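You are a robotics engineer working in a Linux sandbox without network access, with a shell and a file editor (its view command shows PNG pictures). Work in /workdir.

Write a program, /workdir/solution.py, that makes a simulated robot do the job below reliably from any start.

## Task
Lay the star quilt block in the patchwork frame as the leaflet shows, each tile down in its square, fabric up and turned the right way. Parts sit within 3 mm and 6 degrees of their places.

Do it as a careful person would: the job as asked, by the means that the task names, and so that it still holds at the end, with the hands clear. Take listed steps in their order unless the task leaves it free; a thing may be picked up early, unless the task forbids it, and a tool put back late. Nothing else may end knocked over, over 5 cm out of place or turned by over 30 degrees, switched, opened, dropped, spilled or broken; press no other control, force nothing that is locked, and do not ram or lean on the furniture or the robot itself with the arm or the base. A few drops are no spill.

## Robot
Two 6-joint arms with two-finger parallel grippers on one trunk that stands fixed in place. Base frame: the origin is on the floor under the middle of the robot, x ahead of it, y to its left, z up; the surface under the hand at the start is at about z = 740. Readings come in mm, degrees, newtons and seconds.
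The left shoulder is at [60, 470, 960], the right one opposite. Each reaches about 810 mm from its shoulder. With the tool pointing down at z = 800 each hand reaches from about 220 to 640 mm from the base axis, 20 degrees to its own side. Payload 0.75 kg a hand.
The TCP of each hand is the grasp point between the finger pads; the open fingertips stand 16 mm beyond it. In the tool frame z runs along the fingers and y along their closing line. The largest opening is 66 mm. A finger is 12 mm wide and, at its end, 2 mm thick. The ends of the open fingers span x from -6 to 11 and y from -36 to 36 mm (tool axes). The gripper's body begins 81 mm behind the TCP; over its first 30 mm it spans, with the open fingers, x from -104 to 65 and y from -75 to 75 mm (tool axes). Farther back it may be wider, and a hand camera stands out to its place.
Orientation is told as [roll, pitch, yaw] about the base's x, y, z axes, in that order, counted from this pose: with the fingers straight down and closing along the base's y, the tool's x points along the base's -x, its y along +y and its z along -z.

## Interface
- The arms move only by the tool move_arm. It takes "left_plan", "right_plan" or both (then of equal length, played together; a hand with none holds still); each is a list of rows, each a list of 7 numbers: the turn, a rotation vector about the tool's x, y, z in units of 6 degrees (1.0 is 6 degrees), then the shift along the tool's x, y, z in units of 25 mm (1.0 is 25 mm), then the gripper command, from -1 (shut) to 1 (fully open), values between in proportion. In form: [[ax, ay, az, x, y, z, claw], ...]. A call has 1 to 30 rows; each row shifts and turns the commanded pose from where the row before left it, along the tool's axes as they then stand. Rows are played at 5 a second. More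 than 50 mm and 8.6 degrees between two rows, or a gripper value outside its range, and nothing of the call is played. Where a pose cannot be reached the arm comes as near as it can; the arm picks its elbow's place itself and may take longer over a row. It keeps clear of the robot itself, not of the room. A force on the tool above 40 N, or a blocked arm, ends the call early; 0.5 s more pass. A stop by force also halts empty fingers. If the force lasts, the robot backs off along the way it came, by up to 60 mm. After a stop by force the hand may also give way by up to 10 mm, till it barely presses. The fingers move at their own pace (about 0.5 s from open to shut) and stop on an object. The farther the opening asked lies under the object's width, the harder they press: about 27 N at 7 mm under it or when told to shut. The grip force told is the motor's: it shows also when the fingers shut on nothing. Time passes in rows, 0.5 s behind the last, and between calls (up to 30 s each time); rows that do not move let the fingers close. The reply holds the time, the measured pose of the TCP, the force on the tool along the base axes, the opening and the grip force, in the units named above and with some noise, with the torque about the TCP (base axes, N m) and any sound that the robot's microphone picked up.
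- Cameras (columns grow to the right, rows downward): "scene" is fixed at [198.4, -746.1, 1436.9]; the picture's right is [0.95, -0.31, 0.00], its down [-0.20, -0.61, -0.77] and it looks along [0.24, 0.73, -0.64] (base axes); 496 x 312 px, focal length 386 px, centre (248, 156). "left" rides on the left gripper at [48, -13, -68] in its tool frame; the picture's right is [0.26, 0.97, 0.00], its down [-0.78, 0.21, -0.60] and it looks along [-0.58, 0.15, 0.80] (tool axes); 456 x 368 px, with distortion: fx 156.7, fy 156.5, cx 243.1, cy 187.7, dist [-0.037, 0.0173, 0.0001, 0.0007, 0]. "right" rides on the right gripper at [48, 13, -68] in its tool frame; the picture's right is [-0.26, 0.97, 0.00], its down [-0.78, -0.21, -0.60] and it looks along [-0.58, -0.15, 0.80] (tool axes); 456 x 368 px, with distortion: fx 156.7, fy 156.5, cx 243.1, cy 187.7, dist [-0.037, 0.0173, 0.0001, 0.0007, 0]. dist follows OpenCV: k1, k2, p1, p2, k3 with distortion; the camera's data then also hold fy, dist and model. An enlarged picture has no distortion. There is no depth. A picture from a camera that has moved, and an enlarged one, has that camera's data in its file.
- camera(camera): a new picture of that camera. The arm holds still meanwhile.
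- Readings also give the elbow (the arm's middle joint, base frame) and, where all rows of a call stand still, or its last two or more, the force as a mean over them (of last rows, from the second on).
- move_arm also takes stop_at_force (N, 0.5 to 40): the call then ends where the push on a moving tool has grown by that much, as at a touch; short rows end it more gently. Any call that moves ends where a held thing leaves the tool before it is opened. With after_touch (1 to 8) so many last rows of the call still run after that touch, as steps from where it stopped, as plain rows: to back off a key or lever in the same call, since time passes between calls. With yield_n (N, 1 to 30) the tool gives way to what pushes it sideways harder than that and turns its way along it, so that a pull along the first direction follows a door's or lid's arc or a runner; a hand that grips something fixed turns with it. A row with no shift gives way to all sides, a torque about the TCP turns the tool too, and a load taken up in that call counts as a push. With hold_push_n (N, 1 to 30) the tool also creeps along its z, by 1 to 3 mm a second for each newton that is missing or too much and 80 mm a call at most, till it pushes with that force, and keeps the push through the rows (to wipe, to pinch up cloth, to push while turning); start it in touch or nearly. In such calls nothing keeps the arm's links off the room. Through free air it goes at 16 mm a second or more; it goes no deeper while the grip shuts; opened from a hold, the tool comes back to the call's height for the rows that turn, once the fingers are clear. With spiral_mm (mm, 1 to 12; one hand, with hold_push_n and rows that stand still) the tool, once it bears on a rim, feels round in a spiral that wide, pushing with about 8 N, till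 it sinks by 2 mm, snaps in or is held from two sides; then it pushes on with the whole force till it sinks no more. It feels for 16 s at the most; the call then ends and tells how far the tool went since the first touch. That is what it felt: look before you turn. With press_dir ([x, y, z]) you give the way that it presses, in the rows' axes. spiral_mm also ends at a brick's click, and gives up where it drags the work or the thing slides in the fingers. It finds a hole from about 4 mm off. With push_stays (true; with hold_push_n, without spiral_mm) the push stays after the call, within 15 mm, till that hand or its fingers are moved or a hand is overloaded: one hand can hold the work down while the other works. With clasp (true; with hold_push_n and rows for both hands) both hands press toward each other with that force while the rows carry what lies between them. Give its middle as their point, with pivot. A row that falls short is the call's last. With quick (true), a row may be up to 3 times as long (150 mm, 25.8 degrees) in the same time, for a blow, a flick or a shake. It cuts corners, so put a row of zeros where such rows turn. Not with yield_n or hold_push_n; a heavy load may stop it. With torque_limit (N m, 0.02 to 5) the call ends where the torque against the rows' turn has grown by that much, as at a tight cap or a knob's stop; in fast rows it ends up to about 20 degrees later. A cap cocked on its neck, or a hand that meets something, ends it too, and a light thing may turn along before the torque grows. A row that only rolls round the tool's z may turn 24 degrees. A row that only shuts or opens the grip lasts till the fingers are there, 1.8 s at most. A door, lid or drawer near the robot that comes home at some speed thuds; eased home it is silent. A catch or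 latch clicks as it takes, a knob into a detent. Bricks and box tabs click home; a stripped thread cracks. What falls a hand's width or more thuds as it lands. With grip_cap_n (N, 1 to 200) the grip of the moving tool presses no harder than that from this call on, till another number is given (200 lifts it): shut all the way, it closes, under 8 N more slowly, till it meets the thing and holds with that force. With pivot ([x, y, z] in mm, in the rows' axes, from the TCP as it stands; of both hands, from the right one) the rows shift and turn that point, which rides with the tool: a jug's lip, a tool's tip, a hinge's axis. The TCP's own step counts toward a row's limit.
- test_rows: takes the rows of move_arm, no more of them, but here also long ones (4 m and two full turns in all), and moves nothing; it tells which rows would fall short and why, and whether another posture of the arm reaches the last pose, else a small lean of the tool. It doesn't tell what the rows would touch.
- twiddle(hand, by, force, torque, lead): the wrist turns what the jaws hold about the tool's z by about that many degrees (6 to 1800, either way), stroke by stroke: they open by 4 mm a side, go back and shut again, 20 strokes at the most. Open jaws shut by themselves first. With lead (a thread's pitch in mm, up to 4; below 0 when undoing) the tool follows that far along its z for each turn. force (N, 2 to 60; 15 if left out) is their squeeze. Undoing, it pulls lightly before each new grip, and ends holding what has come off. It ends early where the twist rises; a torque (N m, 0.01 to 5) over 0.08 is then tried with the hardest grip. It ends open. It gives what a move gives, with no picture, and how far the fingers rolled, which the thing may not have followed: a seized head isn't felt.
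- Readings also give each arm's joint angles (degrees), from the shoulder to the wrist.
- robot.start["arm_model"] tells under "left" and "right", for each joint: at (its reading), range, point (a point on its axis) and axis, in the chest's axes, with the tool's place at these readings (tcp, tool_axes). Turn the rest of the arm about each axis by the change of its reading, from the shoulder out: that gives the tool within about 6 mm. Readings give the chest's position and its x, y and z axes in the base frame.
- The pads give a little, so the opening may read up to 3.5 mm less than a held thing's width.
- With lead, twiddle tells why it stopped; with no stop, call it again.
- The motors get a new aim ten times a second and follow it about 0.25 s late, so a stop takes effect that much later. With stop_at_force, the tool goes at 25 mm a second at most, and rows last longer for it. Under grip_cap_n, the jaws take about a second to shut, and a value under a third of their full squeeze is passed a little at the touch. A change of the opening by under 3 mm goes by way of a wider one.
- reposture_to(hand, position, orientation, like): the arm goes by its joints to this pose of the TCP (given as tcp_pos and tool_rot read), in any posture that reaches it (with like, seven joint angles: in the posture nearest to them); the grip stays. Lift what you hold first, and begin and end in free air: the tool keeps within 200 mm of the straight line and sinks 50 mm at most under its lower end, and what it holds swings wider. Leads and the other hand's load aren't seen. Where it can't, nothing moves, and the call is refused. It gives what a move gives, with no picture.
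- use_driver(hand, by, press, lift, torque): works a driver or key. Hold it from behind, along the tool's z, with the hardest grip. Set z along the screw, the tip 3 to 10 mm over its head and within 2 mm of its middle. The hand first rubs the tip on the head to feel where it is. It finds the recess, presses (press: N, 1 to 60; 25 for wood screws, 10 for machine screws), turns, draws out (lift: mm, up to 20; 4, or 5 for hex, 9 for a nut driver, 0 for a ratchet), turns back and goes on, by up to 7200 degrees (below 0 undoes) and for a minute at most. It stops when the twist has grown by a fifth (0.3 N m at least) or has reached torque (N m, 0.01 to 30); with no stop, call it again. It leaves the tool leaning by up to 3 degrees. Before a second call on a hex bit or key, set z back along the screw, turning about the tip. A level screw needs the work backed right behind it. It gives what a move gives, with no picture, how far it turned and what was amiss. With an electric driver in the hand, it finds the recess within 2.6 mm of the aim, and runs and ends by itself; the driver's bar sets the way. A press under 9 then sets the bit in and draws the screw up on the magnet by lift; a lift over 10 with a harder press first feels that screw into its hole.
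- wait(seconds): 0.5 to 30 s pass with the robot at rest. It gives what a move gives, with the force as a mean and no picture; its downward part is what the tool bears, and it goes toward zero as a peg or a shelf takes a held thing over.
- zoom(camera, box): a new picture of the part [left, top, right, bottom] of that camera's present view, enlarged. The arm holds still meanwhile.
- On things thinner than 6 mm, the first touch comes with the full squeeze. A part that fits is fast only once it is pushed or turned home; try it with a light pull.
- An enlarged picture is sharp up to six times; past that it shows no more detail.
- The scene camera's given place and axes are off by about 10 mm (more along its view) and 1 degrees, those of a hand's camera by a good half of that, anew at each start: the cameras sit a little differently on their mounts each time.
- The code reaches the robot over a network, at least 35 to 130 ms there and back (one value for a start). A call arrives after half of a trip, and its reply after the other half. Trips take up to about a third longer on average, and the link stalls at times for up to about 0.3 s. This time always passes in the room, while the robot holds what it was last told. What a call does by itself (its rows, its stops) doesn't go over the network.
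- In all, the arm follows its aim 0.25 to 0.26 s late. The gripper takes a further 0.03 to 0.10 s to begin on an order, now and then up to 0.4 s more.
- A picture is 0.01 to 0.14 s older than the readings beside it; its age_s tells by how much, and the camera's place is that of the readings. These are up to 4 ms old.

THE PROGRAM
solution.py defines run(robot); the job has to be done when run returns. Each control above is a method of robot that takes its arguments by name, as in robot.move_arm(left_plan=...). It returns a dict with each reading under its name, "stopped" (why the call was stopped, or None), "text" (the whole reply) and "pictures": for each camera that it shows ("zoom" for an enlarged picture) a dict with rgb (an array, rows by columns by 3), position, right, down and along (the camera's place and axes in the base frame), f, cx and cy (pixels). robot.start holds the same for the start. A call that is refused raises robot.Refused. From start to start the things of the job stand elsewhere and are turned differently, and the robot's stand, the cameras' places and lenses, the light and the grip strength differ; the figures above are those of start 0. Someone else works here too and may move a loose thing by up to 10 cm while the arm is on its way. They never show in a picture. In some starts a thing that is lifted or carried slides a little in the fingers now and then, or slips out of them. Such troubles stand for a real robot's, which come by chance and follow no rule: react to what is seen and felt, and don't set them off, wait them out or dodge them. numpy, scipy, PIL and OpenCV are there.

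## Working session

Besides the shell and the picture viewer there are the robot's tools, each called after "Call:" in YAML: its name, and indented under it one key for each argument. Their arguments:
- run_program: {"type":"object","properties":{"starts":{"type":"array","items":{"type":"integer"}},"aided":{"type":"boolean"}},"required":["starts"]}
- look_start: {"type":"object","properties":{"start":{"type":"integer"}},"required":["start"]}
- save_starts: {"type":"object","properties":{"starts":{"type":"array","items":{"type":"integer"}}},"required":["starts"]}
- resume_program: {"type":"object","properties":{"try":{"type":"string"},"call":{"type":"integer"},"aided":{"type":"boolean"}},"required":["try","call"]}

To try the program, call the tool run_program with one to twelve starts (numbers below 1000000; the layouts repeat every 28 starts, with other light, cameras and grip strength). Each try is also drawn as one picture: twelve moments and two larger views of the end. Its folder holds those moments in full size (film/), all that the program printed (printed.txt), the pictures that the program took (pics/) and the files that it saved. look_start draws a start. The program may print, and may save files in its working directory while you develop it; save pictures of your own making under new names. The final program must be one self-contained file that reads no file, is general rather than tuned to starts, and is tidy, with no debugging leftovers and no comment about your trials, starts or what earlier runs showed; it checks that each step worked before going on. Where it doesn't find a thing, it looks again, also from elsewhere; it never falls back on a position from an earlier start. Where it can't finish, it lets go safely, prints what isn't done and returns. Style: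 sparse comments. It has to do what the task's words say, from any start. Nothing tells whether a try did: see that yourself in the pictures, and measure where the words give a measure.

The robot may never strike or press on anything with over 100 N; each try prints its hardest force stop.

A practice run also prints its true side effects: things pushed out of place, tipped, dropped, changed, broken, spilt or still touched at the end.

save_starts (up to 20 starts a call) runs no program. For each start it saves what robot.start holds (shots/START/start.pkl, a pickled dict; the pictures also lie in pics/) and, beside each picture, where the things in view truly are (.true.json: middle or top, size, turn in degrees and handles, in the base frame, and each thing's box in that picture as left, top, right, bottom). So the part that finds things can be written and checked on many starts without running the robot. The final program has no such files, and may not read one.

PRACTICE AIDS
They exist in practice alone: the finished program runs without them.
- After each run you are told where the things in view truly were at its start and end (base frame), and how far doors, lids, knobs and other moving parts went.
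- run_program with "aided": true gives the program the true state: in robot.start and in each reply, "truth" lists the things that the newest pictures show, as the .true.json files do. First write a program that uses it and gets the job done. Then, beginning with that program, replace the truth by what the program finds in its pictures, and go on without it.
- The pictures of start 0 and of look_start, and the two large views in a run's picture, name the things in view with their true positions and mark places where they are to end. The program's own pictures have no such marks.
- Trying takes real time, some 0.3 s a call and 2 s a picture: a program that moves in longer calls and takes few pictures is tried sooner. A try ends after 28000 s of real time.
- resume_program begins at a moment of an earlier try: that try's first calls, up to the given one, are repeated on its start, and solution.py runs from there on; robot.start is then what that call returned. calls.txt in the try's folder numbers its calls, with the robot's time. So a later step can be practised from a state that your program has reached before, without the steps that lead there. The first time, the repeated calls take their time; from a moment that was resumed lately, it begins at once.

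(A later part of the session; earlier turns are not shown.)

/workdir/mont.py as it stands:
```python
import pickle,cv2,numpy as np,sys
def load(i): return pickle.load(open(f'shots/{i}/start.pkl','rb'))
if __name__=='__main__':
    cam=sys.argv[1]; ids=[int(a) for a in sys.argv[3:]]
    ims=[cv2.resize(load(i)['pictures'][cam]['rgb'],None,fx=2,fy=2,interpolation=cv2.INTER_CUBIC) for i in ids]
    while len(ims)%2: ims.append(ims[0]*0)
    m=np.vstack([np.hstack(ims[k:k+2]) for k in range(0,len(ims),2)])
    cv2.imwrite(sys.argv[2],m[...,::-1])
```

Call:
save_starts:
  starts: [14,15,16,17,18,19,20,21,22,23,24,25,26,27]

```text
shots/14: start.pkl, pics/000_scene.true.json, pics/000_right.true.json, pics/000_left.true.json
shots/15: start.pkl, pics/000_scene.true.json, pics/000_right.true.json, pics/000_left.true.json
shots/16: start.pkl, pics/000_scene.true.json, pics/000_right.true.json, pics/000_left.true.json
shots/17: start.pkl, pics/000_scene.true.json, pics/000_right.true.json, pics/000_left.true.json
shots/18: start.pkl, pics/000_scene.true.json, pics/000_right.true.json, pics/000_left.true.json
shots/19: start.pkl, pics/000_scene.true.json, pics/000_right.true.json, pics/000_left.true.json
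shots/20: start.pkl, pics/000_scene.true.json, pics/000_right.true.json, pics/000_left.true.json
shots/21: start.pkl, pics/000_scene.true.json, pics/000_right.true.json, pics/000_left.true.json
shots/22: start.pkl, pics/000_scene.true.json, pics/000_right.true.json, pics/000_left.true.json
shots/23: start.pkl, pics/000_scene.true.json, pics/000_right.true.json, pics/000_left.true.json
shots/24: start.pkl, pics/000_scene.true.json, pics/000_right.true.json, pics/000_left.true.json
shots/25: start.pkl, pics/000_scene.true.json, pics/000_right.true.json, pics/000_left.true.json
shots/26: start.pkl, pics/000_scene.true.json, pics/000_right.true.json, pics/000_left.true.json
shots/27: start.pkl, pics/000_scene.true.json, pics/000_right.true.json, pics/000_left.true.json
```

```bash
cd /workdir; ls runs/003_start0 runs/003_start0/pics; cat runs/003_start0/calls.txt; head -c 1500 runs/003_start0/printed.txt; python3 - <<'E'
import cv2,glob,numpy as np
fs=sorted(glob.glob('runs/003_start0/pics/*zoom*.png'))
ims=[cv2.imread(f) for f in fs]
print([i.shape for i in ims])
ims=[cv2.copyMakeBorder(i,0,400-i.shape[0],0,500-i.shape[1],0) for i in ims]
m=np.vstack([np.hstack(ims[:3]),np.hstack(ims[3:6])])
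cv2.imwrite('v/a.png',cv2.resize(m,None,fx=1.3,fy=1.3,interpolation=cv2.INTER_CUBIC))
E
python3 - <<'E'
import json,pickle,numpy as np
A=[]
for i in range(28):
    s=pickle.load(open(f'/workdir/shots/{i}/start.pkl','rb'))
    T={}
    for c in ['scene','left','right']:
        for t in json.load(open(f'/workdir/shots/{i}/pics/000_{c}.true.json'))['things']:
            T[(t['name'],tuple(t['centre']))]=t
    P=np.array([t['centre'] for t in T.values()])
    D=np.linalg.norm(P[:,None,:2]-P[None,:,:2],axis=2)+np.eye(len(P))*999
    dl=np.linalg.norm(P[:,:2]-[60,470],axis=1);dr=np.linalg.norm(P[:,:2]-[60,-470],axis=1)
    print(i,len(T),P.min(0),P.max(0),'mind %.0f'%D.min(),'reach %.0f %.0f'%(np.minimum(dl,dr).min(),np.minimum(dl,dr).max()),max(t['tilt'] for t in T.values()), s['pictures']['scene']['position'].round())
E
```

```text
runs/003_start0:
calls.txt
film
film.png
pics
printed.txt
solution.py

runs/003_start0/pics:
000_left.json
000_left.png
000_right.json
000_right.png
000_scene.json
000_scene.png
001_zoom.json
001_zoom.png
002_zoom.json
002_zoom.png
003_zoom.json
003_zoom.png
004_zoom.json
004_zoom.png
005_zoom.json
005_zoom.png
006_zoom.json
006_zoom.png
009_left.json
009_left.png
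1 0.1 s zoom
2 0.1 s zoom
3 0.2 s zoom
4 0.2 s zoom
5 0.3 s zoom
6 0.3 s zoom
7 1.3 s move_arm
8 1.4 s test_rows
9 1.4 s camera
{'text': '1.64 times; it has an f, cx and cy of its own', 'pictures': {'zoom': {'position': array([ 198.4, -746.1, 1436.9]), 'right': array([ 0.9501, -0.312 ,  0.    ]), 'down': array([-0.2   , -0.6091, -0.7674]), 'along': array([ 0.2394,  0.7291, -0.6411]), 'f': 633.4, 'cx': 88.8, 'cy': 231.5, 'age_s': 0.085, 'rgb': (312, 496, 3)}}}
{'text': '3.90 times; it has an f, cx and cy of its own', 'pictures': {'zoom': {'position': array([ 198.4, -746.1, 1436.9]), 'right': array([ 0.9501, -0.312 ,  0.    ]), 'down': array([-0.2   , -0.6091, -0.7674]), 'along': array([ 0.2394,  0.7291, -0.6411]), 'f': 1504.3, 'cx': -227.8, 'cy': 159.9, 'age_s': 0.079, 'rgb': (312, 496, 3)}}}
{'text': '2.84 times; it has an f, cx and cy of its own', 'pictures': {'zoom': {'position': array([ 198.4, -746.1, 1436.9]), 'right': array([ 0.9501, -0.312 ,  0.    ]), 'down': array([-0.2   , -0.6091, -0.7674]), 'along': array([ 0.2394,  0.7291, -0.6411]), 'f': 1094.0, 'cx': -197.3, 'cy': 329.0, 'age_s': 0.062, 'rgb': (312, 496, 3)}}}
{'text': '3.12 times; it has an f, cx and cy of its own', 'pictures': {'zoom': {'position': array([ 198.4, -746.1, 1436.9]), 'right': array([ 0.9501, -0.312 ,  0.    ]), 'down': array([-0.2   , -0.6091, -0.7674]), 'along': array([ 0.2394,  0.7291, -0.6411]), 'f': 1203.4, 'cx': 171.6, 'cy': 127.9, 'age_s': 0.065, 'rgb': (312, 496, 3)}}}
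{'text': '2.80 times; it has an f, cx and cy of its own', 'pictures': {'zoom': {'position': array([ 280.9, -117.2, 1111. ]), 'right': array([ 0.2519[(312, 496, 3), (312, 496, 3), (312, 496, 3), (312, 496, 3), (373, 456, 3), (373, 456, 3)]
0 16 [ 320. -382.  750.] [668. 284. 750.] mind 80 reach 314 628 6 [ 198. -746. 1437.]
1 16 [ 373. -336.  750.] [684. 322. 750.] mind 71 reach 354 666 0 [ 271.  698. 1445.]
2 16 [ 279. -369.  749.] [641. 281. 750.] mind 66 reach 264 610 3 [-850. 1159. 2216.]
3 16 [ 326. -275.  750.] [632. 362. 750.] mind 80 reach 323 630 0 [ 233. -623. 1501.]
4 16 [ 312. -336.  750.] [631. 326. 750.] mind 78 reach 338 627 0 [-377. -796. 2120.]
5 16 [ 322. -280.  750.] [671. 375. 750.] mind 72 reach 295 666 5 [  49. 1013. 2210.]
6 16 [ 317. -361.  750.] [639. 304. 750.] mind 80 reach 296 647 0 [ 156. -804. 1365.]
7 16 [ 280. -160.  750.] [574. 466. 750.] mind 70 reach 251 636 0 [ 191.  640. 1635.]
8 16 [ 374. -341.  750.] [659. 314. 750.] mind 70 reach 368 662 0 [ 274. -735. 1422.]
9 16 [ 353. -334.  747.] [705. 325. 750.] mind 66 reach 335 663 0 [ -202. -1025.  2060.]
10 16 [ 315. -288.  750.] [676. 351. 750.] mind 80 reach 296 664 4 [-430. -926. 1981.]
11 16 [ 343. -344.  749.] [690. 319. 750.] mind 80 reach 313 670 4 [ 211. -255. 1761.]
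12 16 [ 317. -316.  750.] [680. 334. 750.] mind 68 reach 348 665 4 [  -46. -1121.  1213.]
13 16 [ 339. -302.  750.] [650. 330. 750.] mind 63 reach 348 625 0 [ 203. -986. 1618.]
14 16 [ 366. -335.  750.] [702. 334. 750.] mind 80 reach 345 671 0 [  99.  706. 1378.]
15 16 [ 341. -323.  750.] [657. 328. 750.] mind 75 reach 333 653 0 [-515.  916. 1956.]
16 16 [ 328. -232.  750.] [679. 400. 750.] mind 69 reach 302 678 5 [  40. -330. 1636.]
17 16 [ 372. -340.  750.] [722. 292. 750.] mind 63 reach 379 687 5 [ 304.  752. 1385.]
18 16 [ 339. -351.  750.] [625. 313. 750.] mind 69 reach 335 627 0 [ 115. -748. 1345.]
19 16 [ 395. -311.  750.] [687. 322. 750.] mind 64 reach 374 671 0 [ 153.  833. 1828.]
20 16 [ 294. -332.  750.] [615. 284. 750.] mind 68 reach 305 594 0 [ 126. -989. 1717.]
21 16 [ 371. -313.  750.] [689. 344. 750.] mind 77 reach 338 666 0 [ 148. -949. 1654.]
22 16 [ 317. -345.  750.] [664. 297. 750.] mind 78 reach 347 644 0 [-254. -706. 1698.]
23 16 [ 373. -345.  750.] [675. 314. 750.] mind 71 reach 365 664 0 [ 309. -659. 1518.]
24 16 [ 288. -202.  749.] [633. 422. 750.] mind 80 reach 233 622 4 [ 121.  818. 1391.]
25 16 [ 290. -211.  749.] [639. 451. 750.] mind 70 reach 240 670 4 [  96.  828. 1386.]
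26 16 [ 304. -304.  747.] [708. 335. 750.] mind 68 reach 292 688 0 [ 206.  765. 1416.]
27 16 [ 319. -298.  750.] [638. 353. 750.] mind 80 reach 299 622 0 [  80. -692. 1375.]
```

View /workdir/v/a.png

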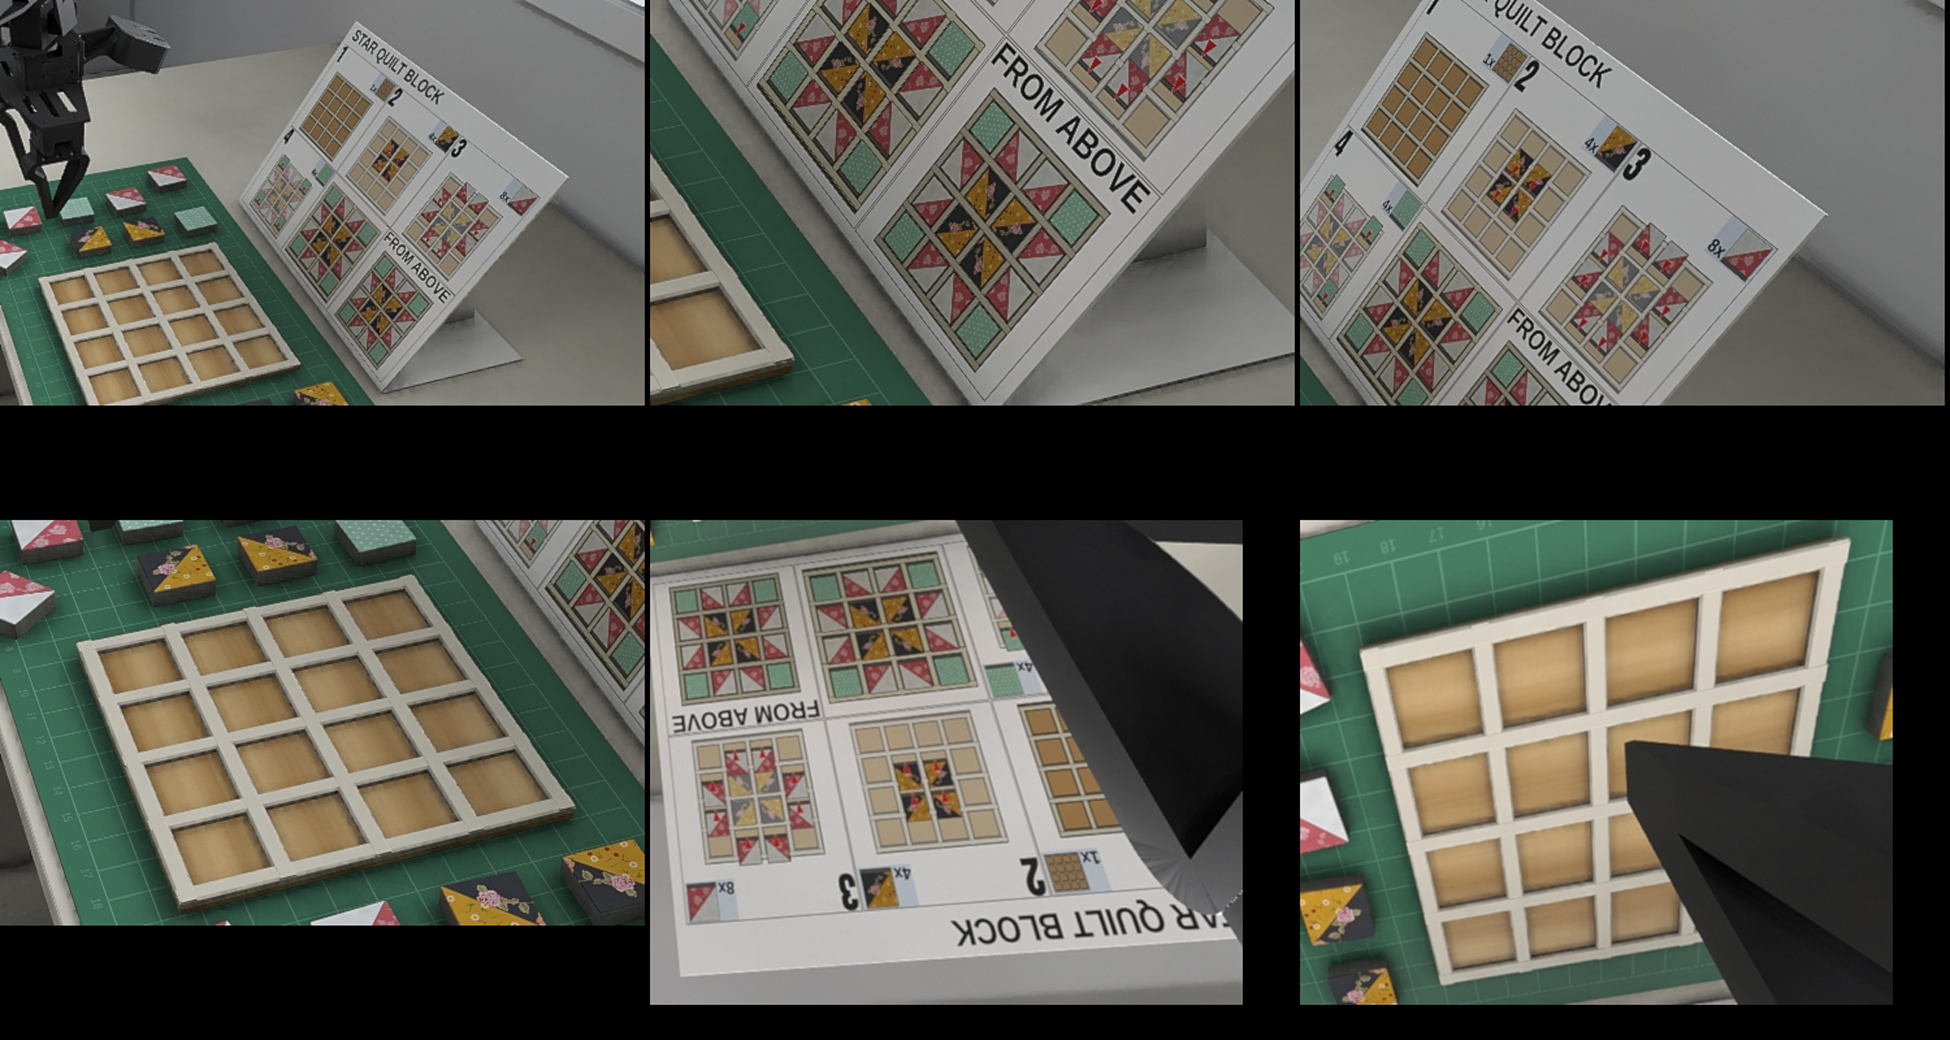

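```bash
cd /workdir; cat > solution.py <<'E'
import numpy as np, pickle
def run(robot):
    robot.zoom(camera='right',box=[235,200,345,285])
    robot.zoom(camera='right',box=[225,90,385,230])
    robot.zoom(camera='left',box=[90,90,250,230])
E
python3 - <<'E'
import cv2,numpy as np
from mont import load
ims=[]
for i in range(28):
    im=load(i)['pictures']['right']['rgb'][40:340,180:456]
    im=im[::-1,::-1].copy()
    cv2.putText(im,str(i),(5,20),0,0.7,(255,255,0),2)
    ims.append(im)
m=np.vstack([np.hstack(ims[k:k+7]) for k in range(0,28,7)])
cv2.imwrite('v/a.png',m[...,::-1])
E
```

```text
(no output)
```

View /workdir/v/a.png

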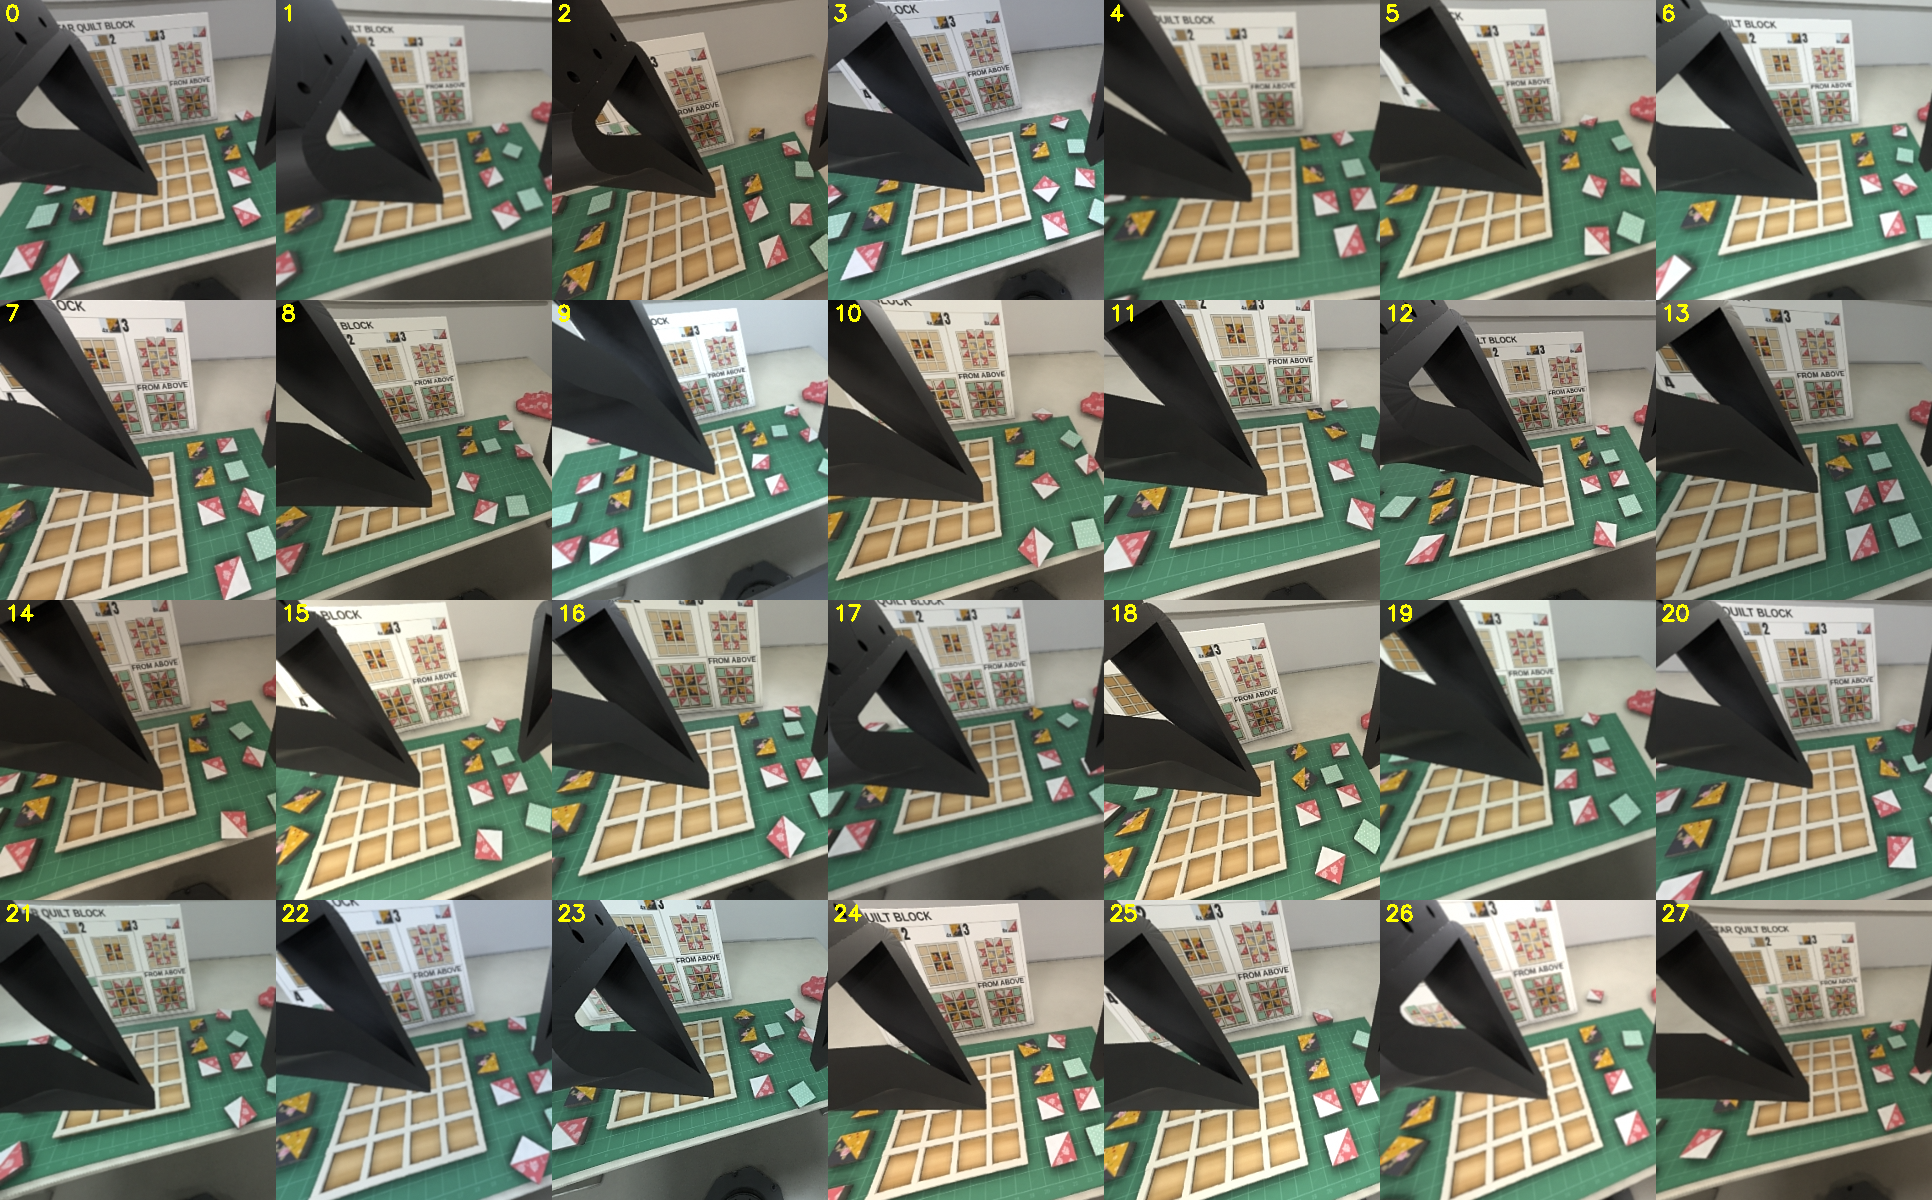

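```bash
cd /workdir; python3 - <<'E'
import cv2,numpy as np
from mont import load
from scipy.spatial.transform import Rotation as Ro
np.set_printoptions(precision=2,suppress=True,linewidth=200)
R0=np.diag([-1,1,-1.])
for i in range(28):
    s=load(i)
    o=[]
    for h in ['left','right']:
        R=Ro.from_euler('xyz',s[h+'_tool_rot'],degrees=True).as_matrix()@R0
        p=s['pictures'][h]
        c=R.T@(p['position']-s[h+'_tcp_pos'])
        o+= [c.round(0),R.T@p['along'],p['f'],p['cx'],p['rgb'].shape[1],np.array(s[h+'_tcp_pos']).round()]
    print(i,*o)
E
```

```text
0 [ 47. -12. -68.] [-0.58  0.15  0.8 ] 156.7 243.1 456 [ 322.  146. 1029.] [ 47.  13. -68.] [-0.58 -0.15  0.8 ] 156.7 243.1 456 [ 328. -130. 1043.]
1 [ 47. -12. -68.] [-0.58  0.15  0.8 ] 156.7 243.1 456 [ 325.  138. 1047.] [ 48.  13. -67.] [-0.58 -0.15  0.8 ] 156.7 243.1 456 [ 331. -119. 1032.]
2 [ 47. -12. -66.] [-0.58  0.15  0.8 ] 156.7 243.1 456 [ 339.   98. 1019.] [ 48.  13. -68.] [-0.58 -0.15  0.8 ] 156.7 243.1 456 [ 351. -226. 1058.]
3 [ 49. -13. -68.] [-0.58  0.15  0.8 ] 156.7 243.1 456 [ 268.  110. 1062.] [ 48.  12. -68.] [-0.58 -0.15  0.8 ] 156.7 243.1 456 [ 333. -116. 1042.]
4 [ 48. -14. -68.] [-0.58  0.15  0.8 ] 156.7 243.1 456 [ 335.  110. 1028.] [ 48.  12. -68.] [-0.58 -0.15  0.8 ] 156.7 243.1 456 [ 368. -196. 1028.]
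5 [ 48. -12. -67.] [-0.58  0.15  0.8 ] 156.7 243.1 456 [356. 217. 996.] [ 48.  13. -68.] [-0.58 -0.15  0.8 ] 156.7 243.1 456 [ 329. -127. 1039.]
6 [ 48. -13. -68.] [-0.58  0.15  0.8 ] 156.7 243.1 456 [376. 179. 982.] [ 48.  12. -68.] [-0.58 -0.15  0.8 ] 156.7 243.1 456 [ 312. -164. 1055.]
7 [ 48. -13. -68.] [-0.58  0.15  0.8 ] 156.7 243.1 456 [404. 349. 996.] [ 48.  12. -68.] [-0.58 -0.15  0.8 ] 156.7 243.1 456 [ 350.  -40. 1023.]
8 [ 48. -13. -68.] [-0.58  0.15  0.8 ] 156.7 243.1 456 [ 376.  180. 1008.] [ 48.  12. -68.] [-0.58 -0.15  0.8 ] 156.7 243.1 456 [ 319. -150. 1059.]
9 [ 48. -12. -68.] [-0.58  0.15  0.8 ] 156.7 243.1 456 [ 311.  169. 1079.] [ 48.  13. -68.] [-0.58 -0.15  0.8 ] 156.7 243.1 456 [ 269. -104. 1070.]
10 [ 47. -13. -68.] [-0.58  0.15  0.8 ] 156.7 243.1 456 [ 311.  168. 1067.] [ 47.  12. -68.] [-0.58 -0.15  0.8 ] 156.7 243.1 456 [ 334. -112. 1030.]
11 [ 47. -12. -68.] [-0.58  0.15  0.8 ] 156.7 243.1 456 [ 324.  138. 1018.] [ 47.  13. -68.] [-0.58 -0.15  0.8 ] 156.7 243.1 456 [ 327. -131.  995.]
12 [ 47. -12. -68.] [-0.58  0.15  0.8 ] 156.7 243.1 456 [ 334.  113. 1020.] [ 48.  13. -68.] [-0.58 -0.15  0.8 ] 156.7 243.1 456 [ 304. -180. 1074.]
13 [ 48. -11. -68.] [-0.58  0.15  0.8 ] 156.7 243.1 456 [337. 105. 998.] [ 48.  13. -68.] [-0.58 -0.15  0.8 ] 156.7 243.1 456 [ 361. -208.  998.]
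14 [ 49. -12. -68.] [-0.57  0.15  0.8 ] 156.7 243.1 456 [ 274.   94. 1061.] [ 48.  12. -68.] [-0.57 -0.15  0.8 ] 156.7 243.1 456 [ 373. -187. 1014.]
15 [ 47. -13. -68.] [-0.58  0.15  0.8 ] 156.7 243.1 456 [375. 182. 985.] [ 47.  12. -68.] [-0.58 -0.15  0.8 ] 156.7 243.1 456 [ 364. -203. 1020.]
16 [ 48. -13. -68.] [-0.58  0.16  0.8 ] 156.7 243.1 456 [ 341.  242. 1069.] [ 48.  12. -68.] [-0.58 -0.15  0.8 ] 156.7 243.1 456 [348. -57. 986.]
17 [ 46. -12. -68.] [-0.58  0.15  0.8 ] 156.7 243.1 456 [ 324.  141. 1036.] [ 47.  13. -68.] [-0.58 -0.15  0.8 ] 156.7 243.1 456 [ 336. -105.  993.]
18 [ 48. -14. -68.] [-0.58  0.15  0.8 ] 156.7 243.1 456 [331. 123. 988.] [ 48.  12. -68.] [-0.58 -0.15  0.8 ] 156.7 243.1 456 [ 385. -231. 1050.]
19 [ 46. -12. -68.] [-0.57  0.15  0.8 ] 156.7 243.1 456 [ 264.  118. 1080.] [ 47.  13. -68.] [-0.58 -0.15  0.8 ] 156.7 243.1 456 [ 360. -210. 1011.]
20 [ 49. -13. -68.] [-0.58  0.15  0.8 ] 156.7 243.1 456 [ 325.  139. 1048.] [ 48.  12. -68.] [-0.58 -0.15  0.8 ] 156.7 243.1 456 [ 327. -130. 1016.]
21 [ 46. -12. -68.] [-0.58  0.15  0.8 ] 156.7 243.1 456 [ 309.  171. 1054.] [ 47.  13. -67.] [-0.58 -0.15  0.8 ] 156.7 243.1 456 [ 324. -139. 1014.]
22 [ 49. -13. -68.] [-0.58  0.15  0.8 ] 156.7 243.1 456 [ 339.   99. 1040.] [ 48.  12. -68.] [-0.58 -0.15  0.8 ] 156.7 243.1 456 [ 378. -176.  987.]
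23 [ 48. -12. -68.] [-0.58  0.15  0.8 ] 156.7 243.1 456 [330. 125. 991.] [ 48.  13. -68.] [-0.58 -0.15  0.8 ] 156.7 243.1 456 [ 330. -124. 1032.]
24 [ 47. -12. -68.] [-0.58  0.15  0.8 ] 156.7 243.1 456 [ 340.  243. 1062.] [ 47.  13. -68.] [-0.58 -0.15  0.8 ] 156.7 243.1 456 [ 340.  -91. 1019.]
25 [ 47. -14. -68.] [-0.58  0.15  0.8 ] 156.7 243.1 456 [ 372.  354. 1075.] [ 47.  12. -68.] [-0.58 -0.15  0.8 ] 156.7 243.1 456 [ 352.  -25. 1004.]
26 [ 47. -12. -68.] [-0.58  0.15  0.8 ] 156.7 243.1 456 [380. 172. 992.] [ 47.  13. -68.] [-0.58 -0.15  0.8 ] 156.7 243.1 456 [ 339.  -96. 1001.]
27 [ 48. -12. -68.] [-0.58  0.15  0.8 ] 156.7 243.1 456 [ 361.  209. 1017.] [ 48.  13. -68.] [-0.58 -0.15  0.8 ] 156.7 243.1 456 [ 276.  -82. 1056.]
```

Call:
run_program:
  starts: [0]

```text
start 0: the program ran to its end; ended at 0 s after 3 calls; force stops 0; side effects: none; picture: runs/005_start0/film.png
truly, at the start (base frame, mm): yellow and black patch tile middle [525.0, 160.0, 750.0], turned -180.0 degrees; red and white patch tile middle [357.0, -209.0, 750.0], turned -78.0 degrees; red and white patch tile middle [507.0, -382.0, 750.0], turned 89.0 degrees; green dotted patch tile middle [340.0, -327.0, 750.0], turned 24.0 degrees; yellow and black patch tile middle [445.0, 160.0, 750.0], turned -90.0 degrees; red and white patch tile middle [445.0, -220.0, 750.0], turned 93.0 degrees; red and white patch tile middle [525.0, 242.0, 750.0], turned -176.0 degrees; green dotted patch tile middle [445.0, 242.0, 750.0], turned 88.0 degrees; yellow and black patch tile middle [605.0, -220.0, 750.0], turned 0.0 degrees; red and white patch tile middle [365.0, 242.0, 750.0], turned 89.0 degrees; red and white patch tile middle [668.0, -311.0, 750.0], turned 14.0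 degrees; green dotted patch tile middle [605.0, 160.0, 750.0], turned 92.0 degrees; yellow and black patch tile middle [525.0, -220.0, 750.0], turned 177.0 degrees; red and white patch tile middle [607.0, 284.0, 750.0], turned -176.0 degrees; red and white patch tile middle [320.0, 164.0, 750.0], turned -141.0 degrees; green dotted patch tile middle [525.0, -302.0, 750.0], turned 3.0 degrees
truly, at the end (base frame, mm): yellow and black patch tile middle [525.0, 160.0, 750.0], turned -180.0 degrees; red and white patch tile middle [357.0, -209.0, 750.0], turned -78.0 degrees; red and white patch tile middle [507.0, -382.0, 750.0], turned 89.0 degrees; green dotted patch tile middle [340.0, -327.0, 750.0], turned 24.0 degrees; yellow and black patch tile middle [445.0, 160.0, 750.0], turned -90.0 degrees; red and white patch tile middle [445.0, -220.0, 750.0], turned 93.0 degrees; red and white patch tile middle [525.0, 242.0, 750.0], turned -176.0 degrees; green dotted patch tile middle [445.0, 242.0, 750.0], turned 88.0 degrees; yellow and black patch tile middle [605.0, -220.0, 750.0], turned 0.0 degrees; red and white patch tile middle [365.0, 242.0, 750.0], turned 89.0 degrees; red and white patch tile middle [668.0, -311.0, 750.0], turned 14.0 degrees; green dotted patch tile middle [605.0, 160.0, 750.0], turned 92.0 degrees; yellow and black patch tile middle [525.0, -220.0, 750.0], turned 177.0 degrees; red and white patch tile middle [607.0, 284.0, 750.0], turned -176.0 degrees; red and white patch tile middle [320.0, 164.0, 750.0], turned -141.0 degrees; green dotted patch tile middle [525.0, -302.0, 750.0], turned 3.0 degrees
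```

```bash
cd /workdir; python3 - <<'E'
import cv2,glob,numpy as np
fs=sorted(glob.glob('runs/005_start0/pics/*zoom*.png'))
im=cv2.imread(fs[0])[::-1,::-1]
cv2.imwrite('v/a.png',cv2.resize(im,None,fx=3,fy=3,interpolation=cv2.INTER_CUBIC))
E
```

```text
(no output)
```

View /workdir/v/a.png

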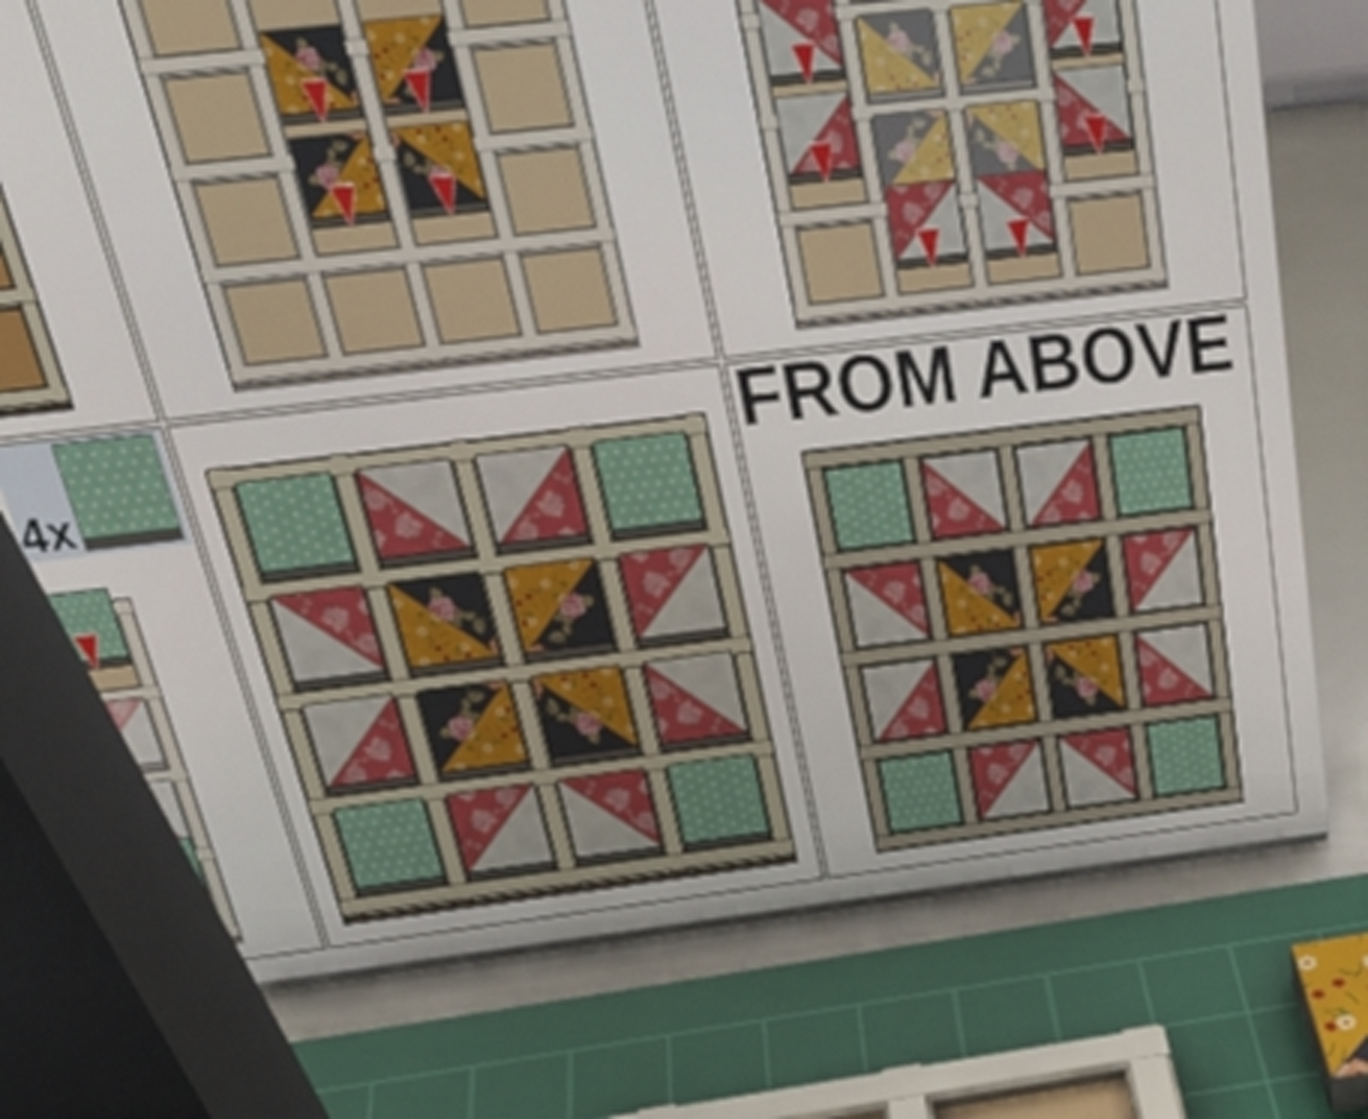

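View /workdir/runs/005_start0/film.png

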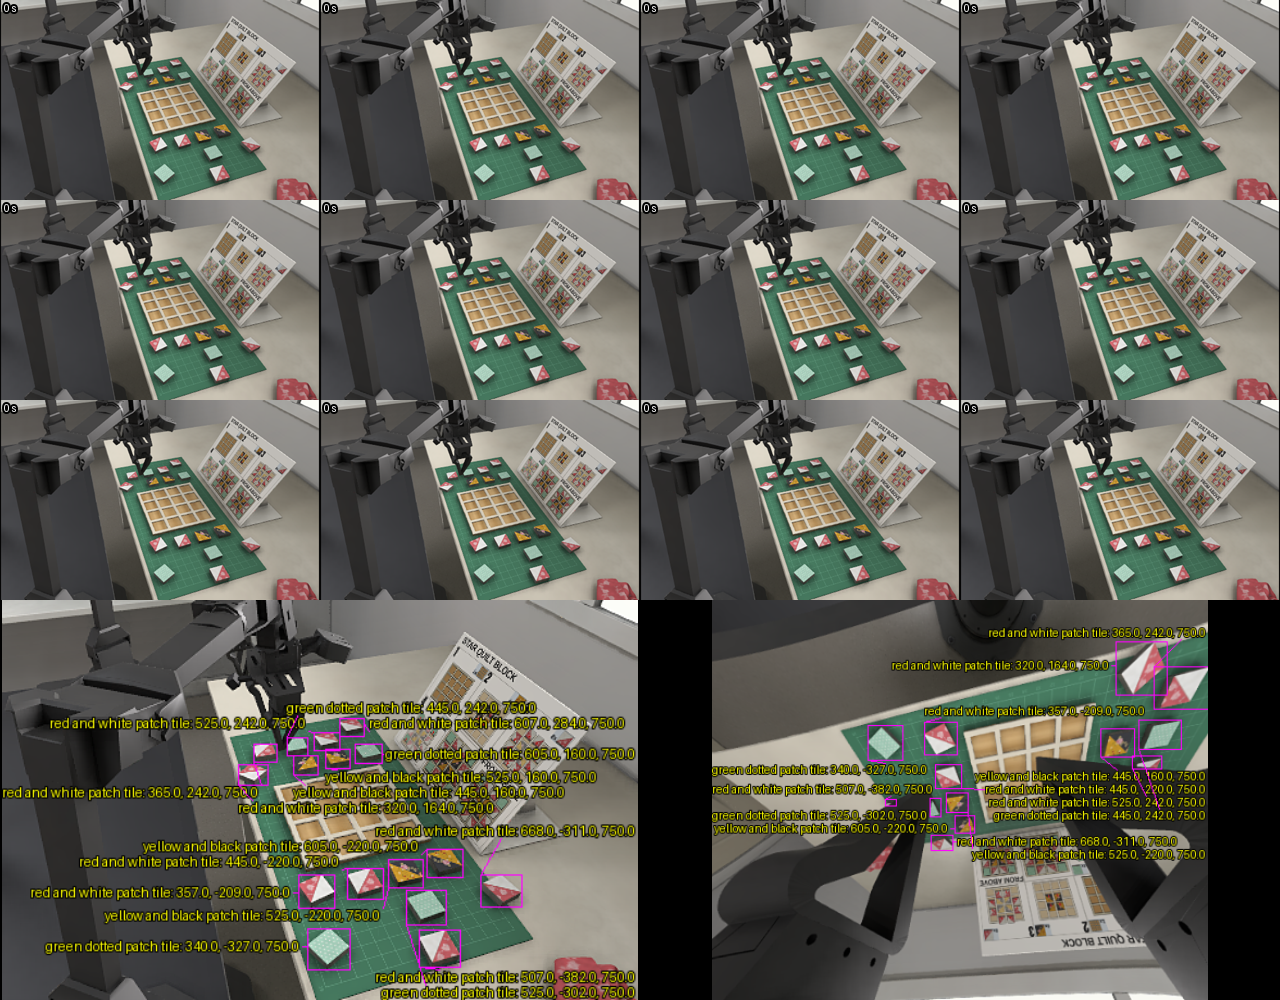

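```bash
cd /workdir; cat > geo.py <<'E'
import cv2,numpy as np,json,pickle
np.set_printoptions(precision=2,suppress=True,linewidth=200)
def load(i): return pickle.load(open(f'/workdir/shots/{i}/start.pkl','rb'))
def loadpic(path):
    p=json.load(open(path.replace('.png','.json')))
    p={k:(np.array(v) if isinstance(v,list) else v) for k,v in p.items()}
    p['rgb']=cv2.imread(path)[...,::-1].copy(); return p
def truth(i):
    T={}
    for c in ['scene','left','right']:
        for t in json.load(open(f'/workdir/shots/{i}/pics/000_{c}.true.json'))['things']:
            T[(t['name'],tuple(t['centre']))]=t
    return list(T.values())
def proj(p,P):
    R=np.array([p['right'],p['down'],p['along']])
    Q=(np.asarray(P,float)-p['position'])@R.T
    x=Q[...,0]/Q[...,2];y=Q[...,1]/Q[...,2]
    if 'dist' in p:
        k1,k2,p1,p2,k3=p['dist'];r2=x*x+y*y;d=1+k1*r2+k2*r2*r2+k3*r2**3
        x,y=x*d+2*p1*x*y+p2*(r2+2*x*x),y*d+p1*(r2+2*y*y)+2*p2*x*y
    return np.stack([p['f']*x+p['cx'],p.get('fy',p['f'])*y+p['cy']],-1)
def ortho(p,z,x0,x1,y0,y1,res=1.):
    X,Y=np.meshgrid(np.arange(x1,x0,-res),np.arange(y1,y0,-res),indexing='ij')
    uv=proj(p,np.stack([X,Y,X*0+z],-1)).astype(np.float32)-0.5
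    return cv2.remap(p['rgb'],uv[...,0],uv[...,1],cv2.INTER_CUBIC)
E
python3 - <<'E'
from geo import *
ims=[]
for i in [0,1,7,17,8,25]:
    s=load(i); im=ortho(s['pictures']['scene'],755,250,800,-450,500,1.)
    for t in truth(i):
        c=t['centre']; cv2.circle(im,(int(500-c[1]),int(800-c[0])),3,(0,0,255),-1)
    for x in range(300,800,100): cv2.putText(im,str(x),(0,800-x),0,0.5,(255,255,0),1); cv2.line(im,(0,800-x),(950,800-x),(255,255,0),1)
    for y in range(-400,500,100): cv2.putText(im,str(y),(500-y,15),0,0.5,(255,255,0),1); cv2.line(im,(500-y,0),(500-y,550),(255,255,0),1)
    ims.append(im)
m=np.vstack([np.hstack(ims[k:k+2]) for k in range(0,6,2)])
cv2.imwrite('v/a.png',m[...,::-1])
E
```

```text
(no output)
```

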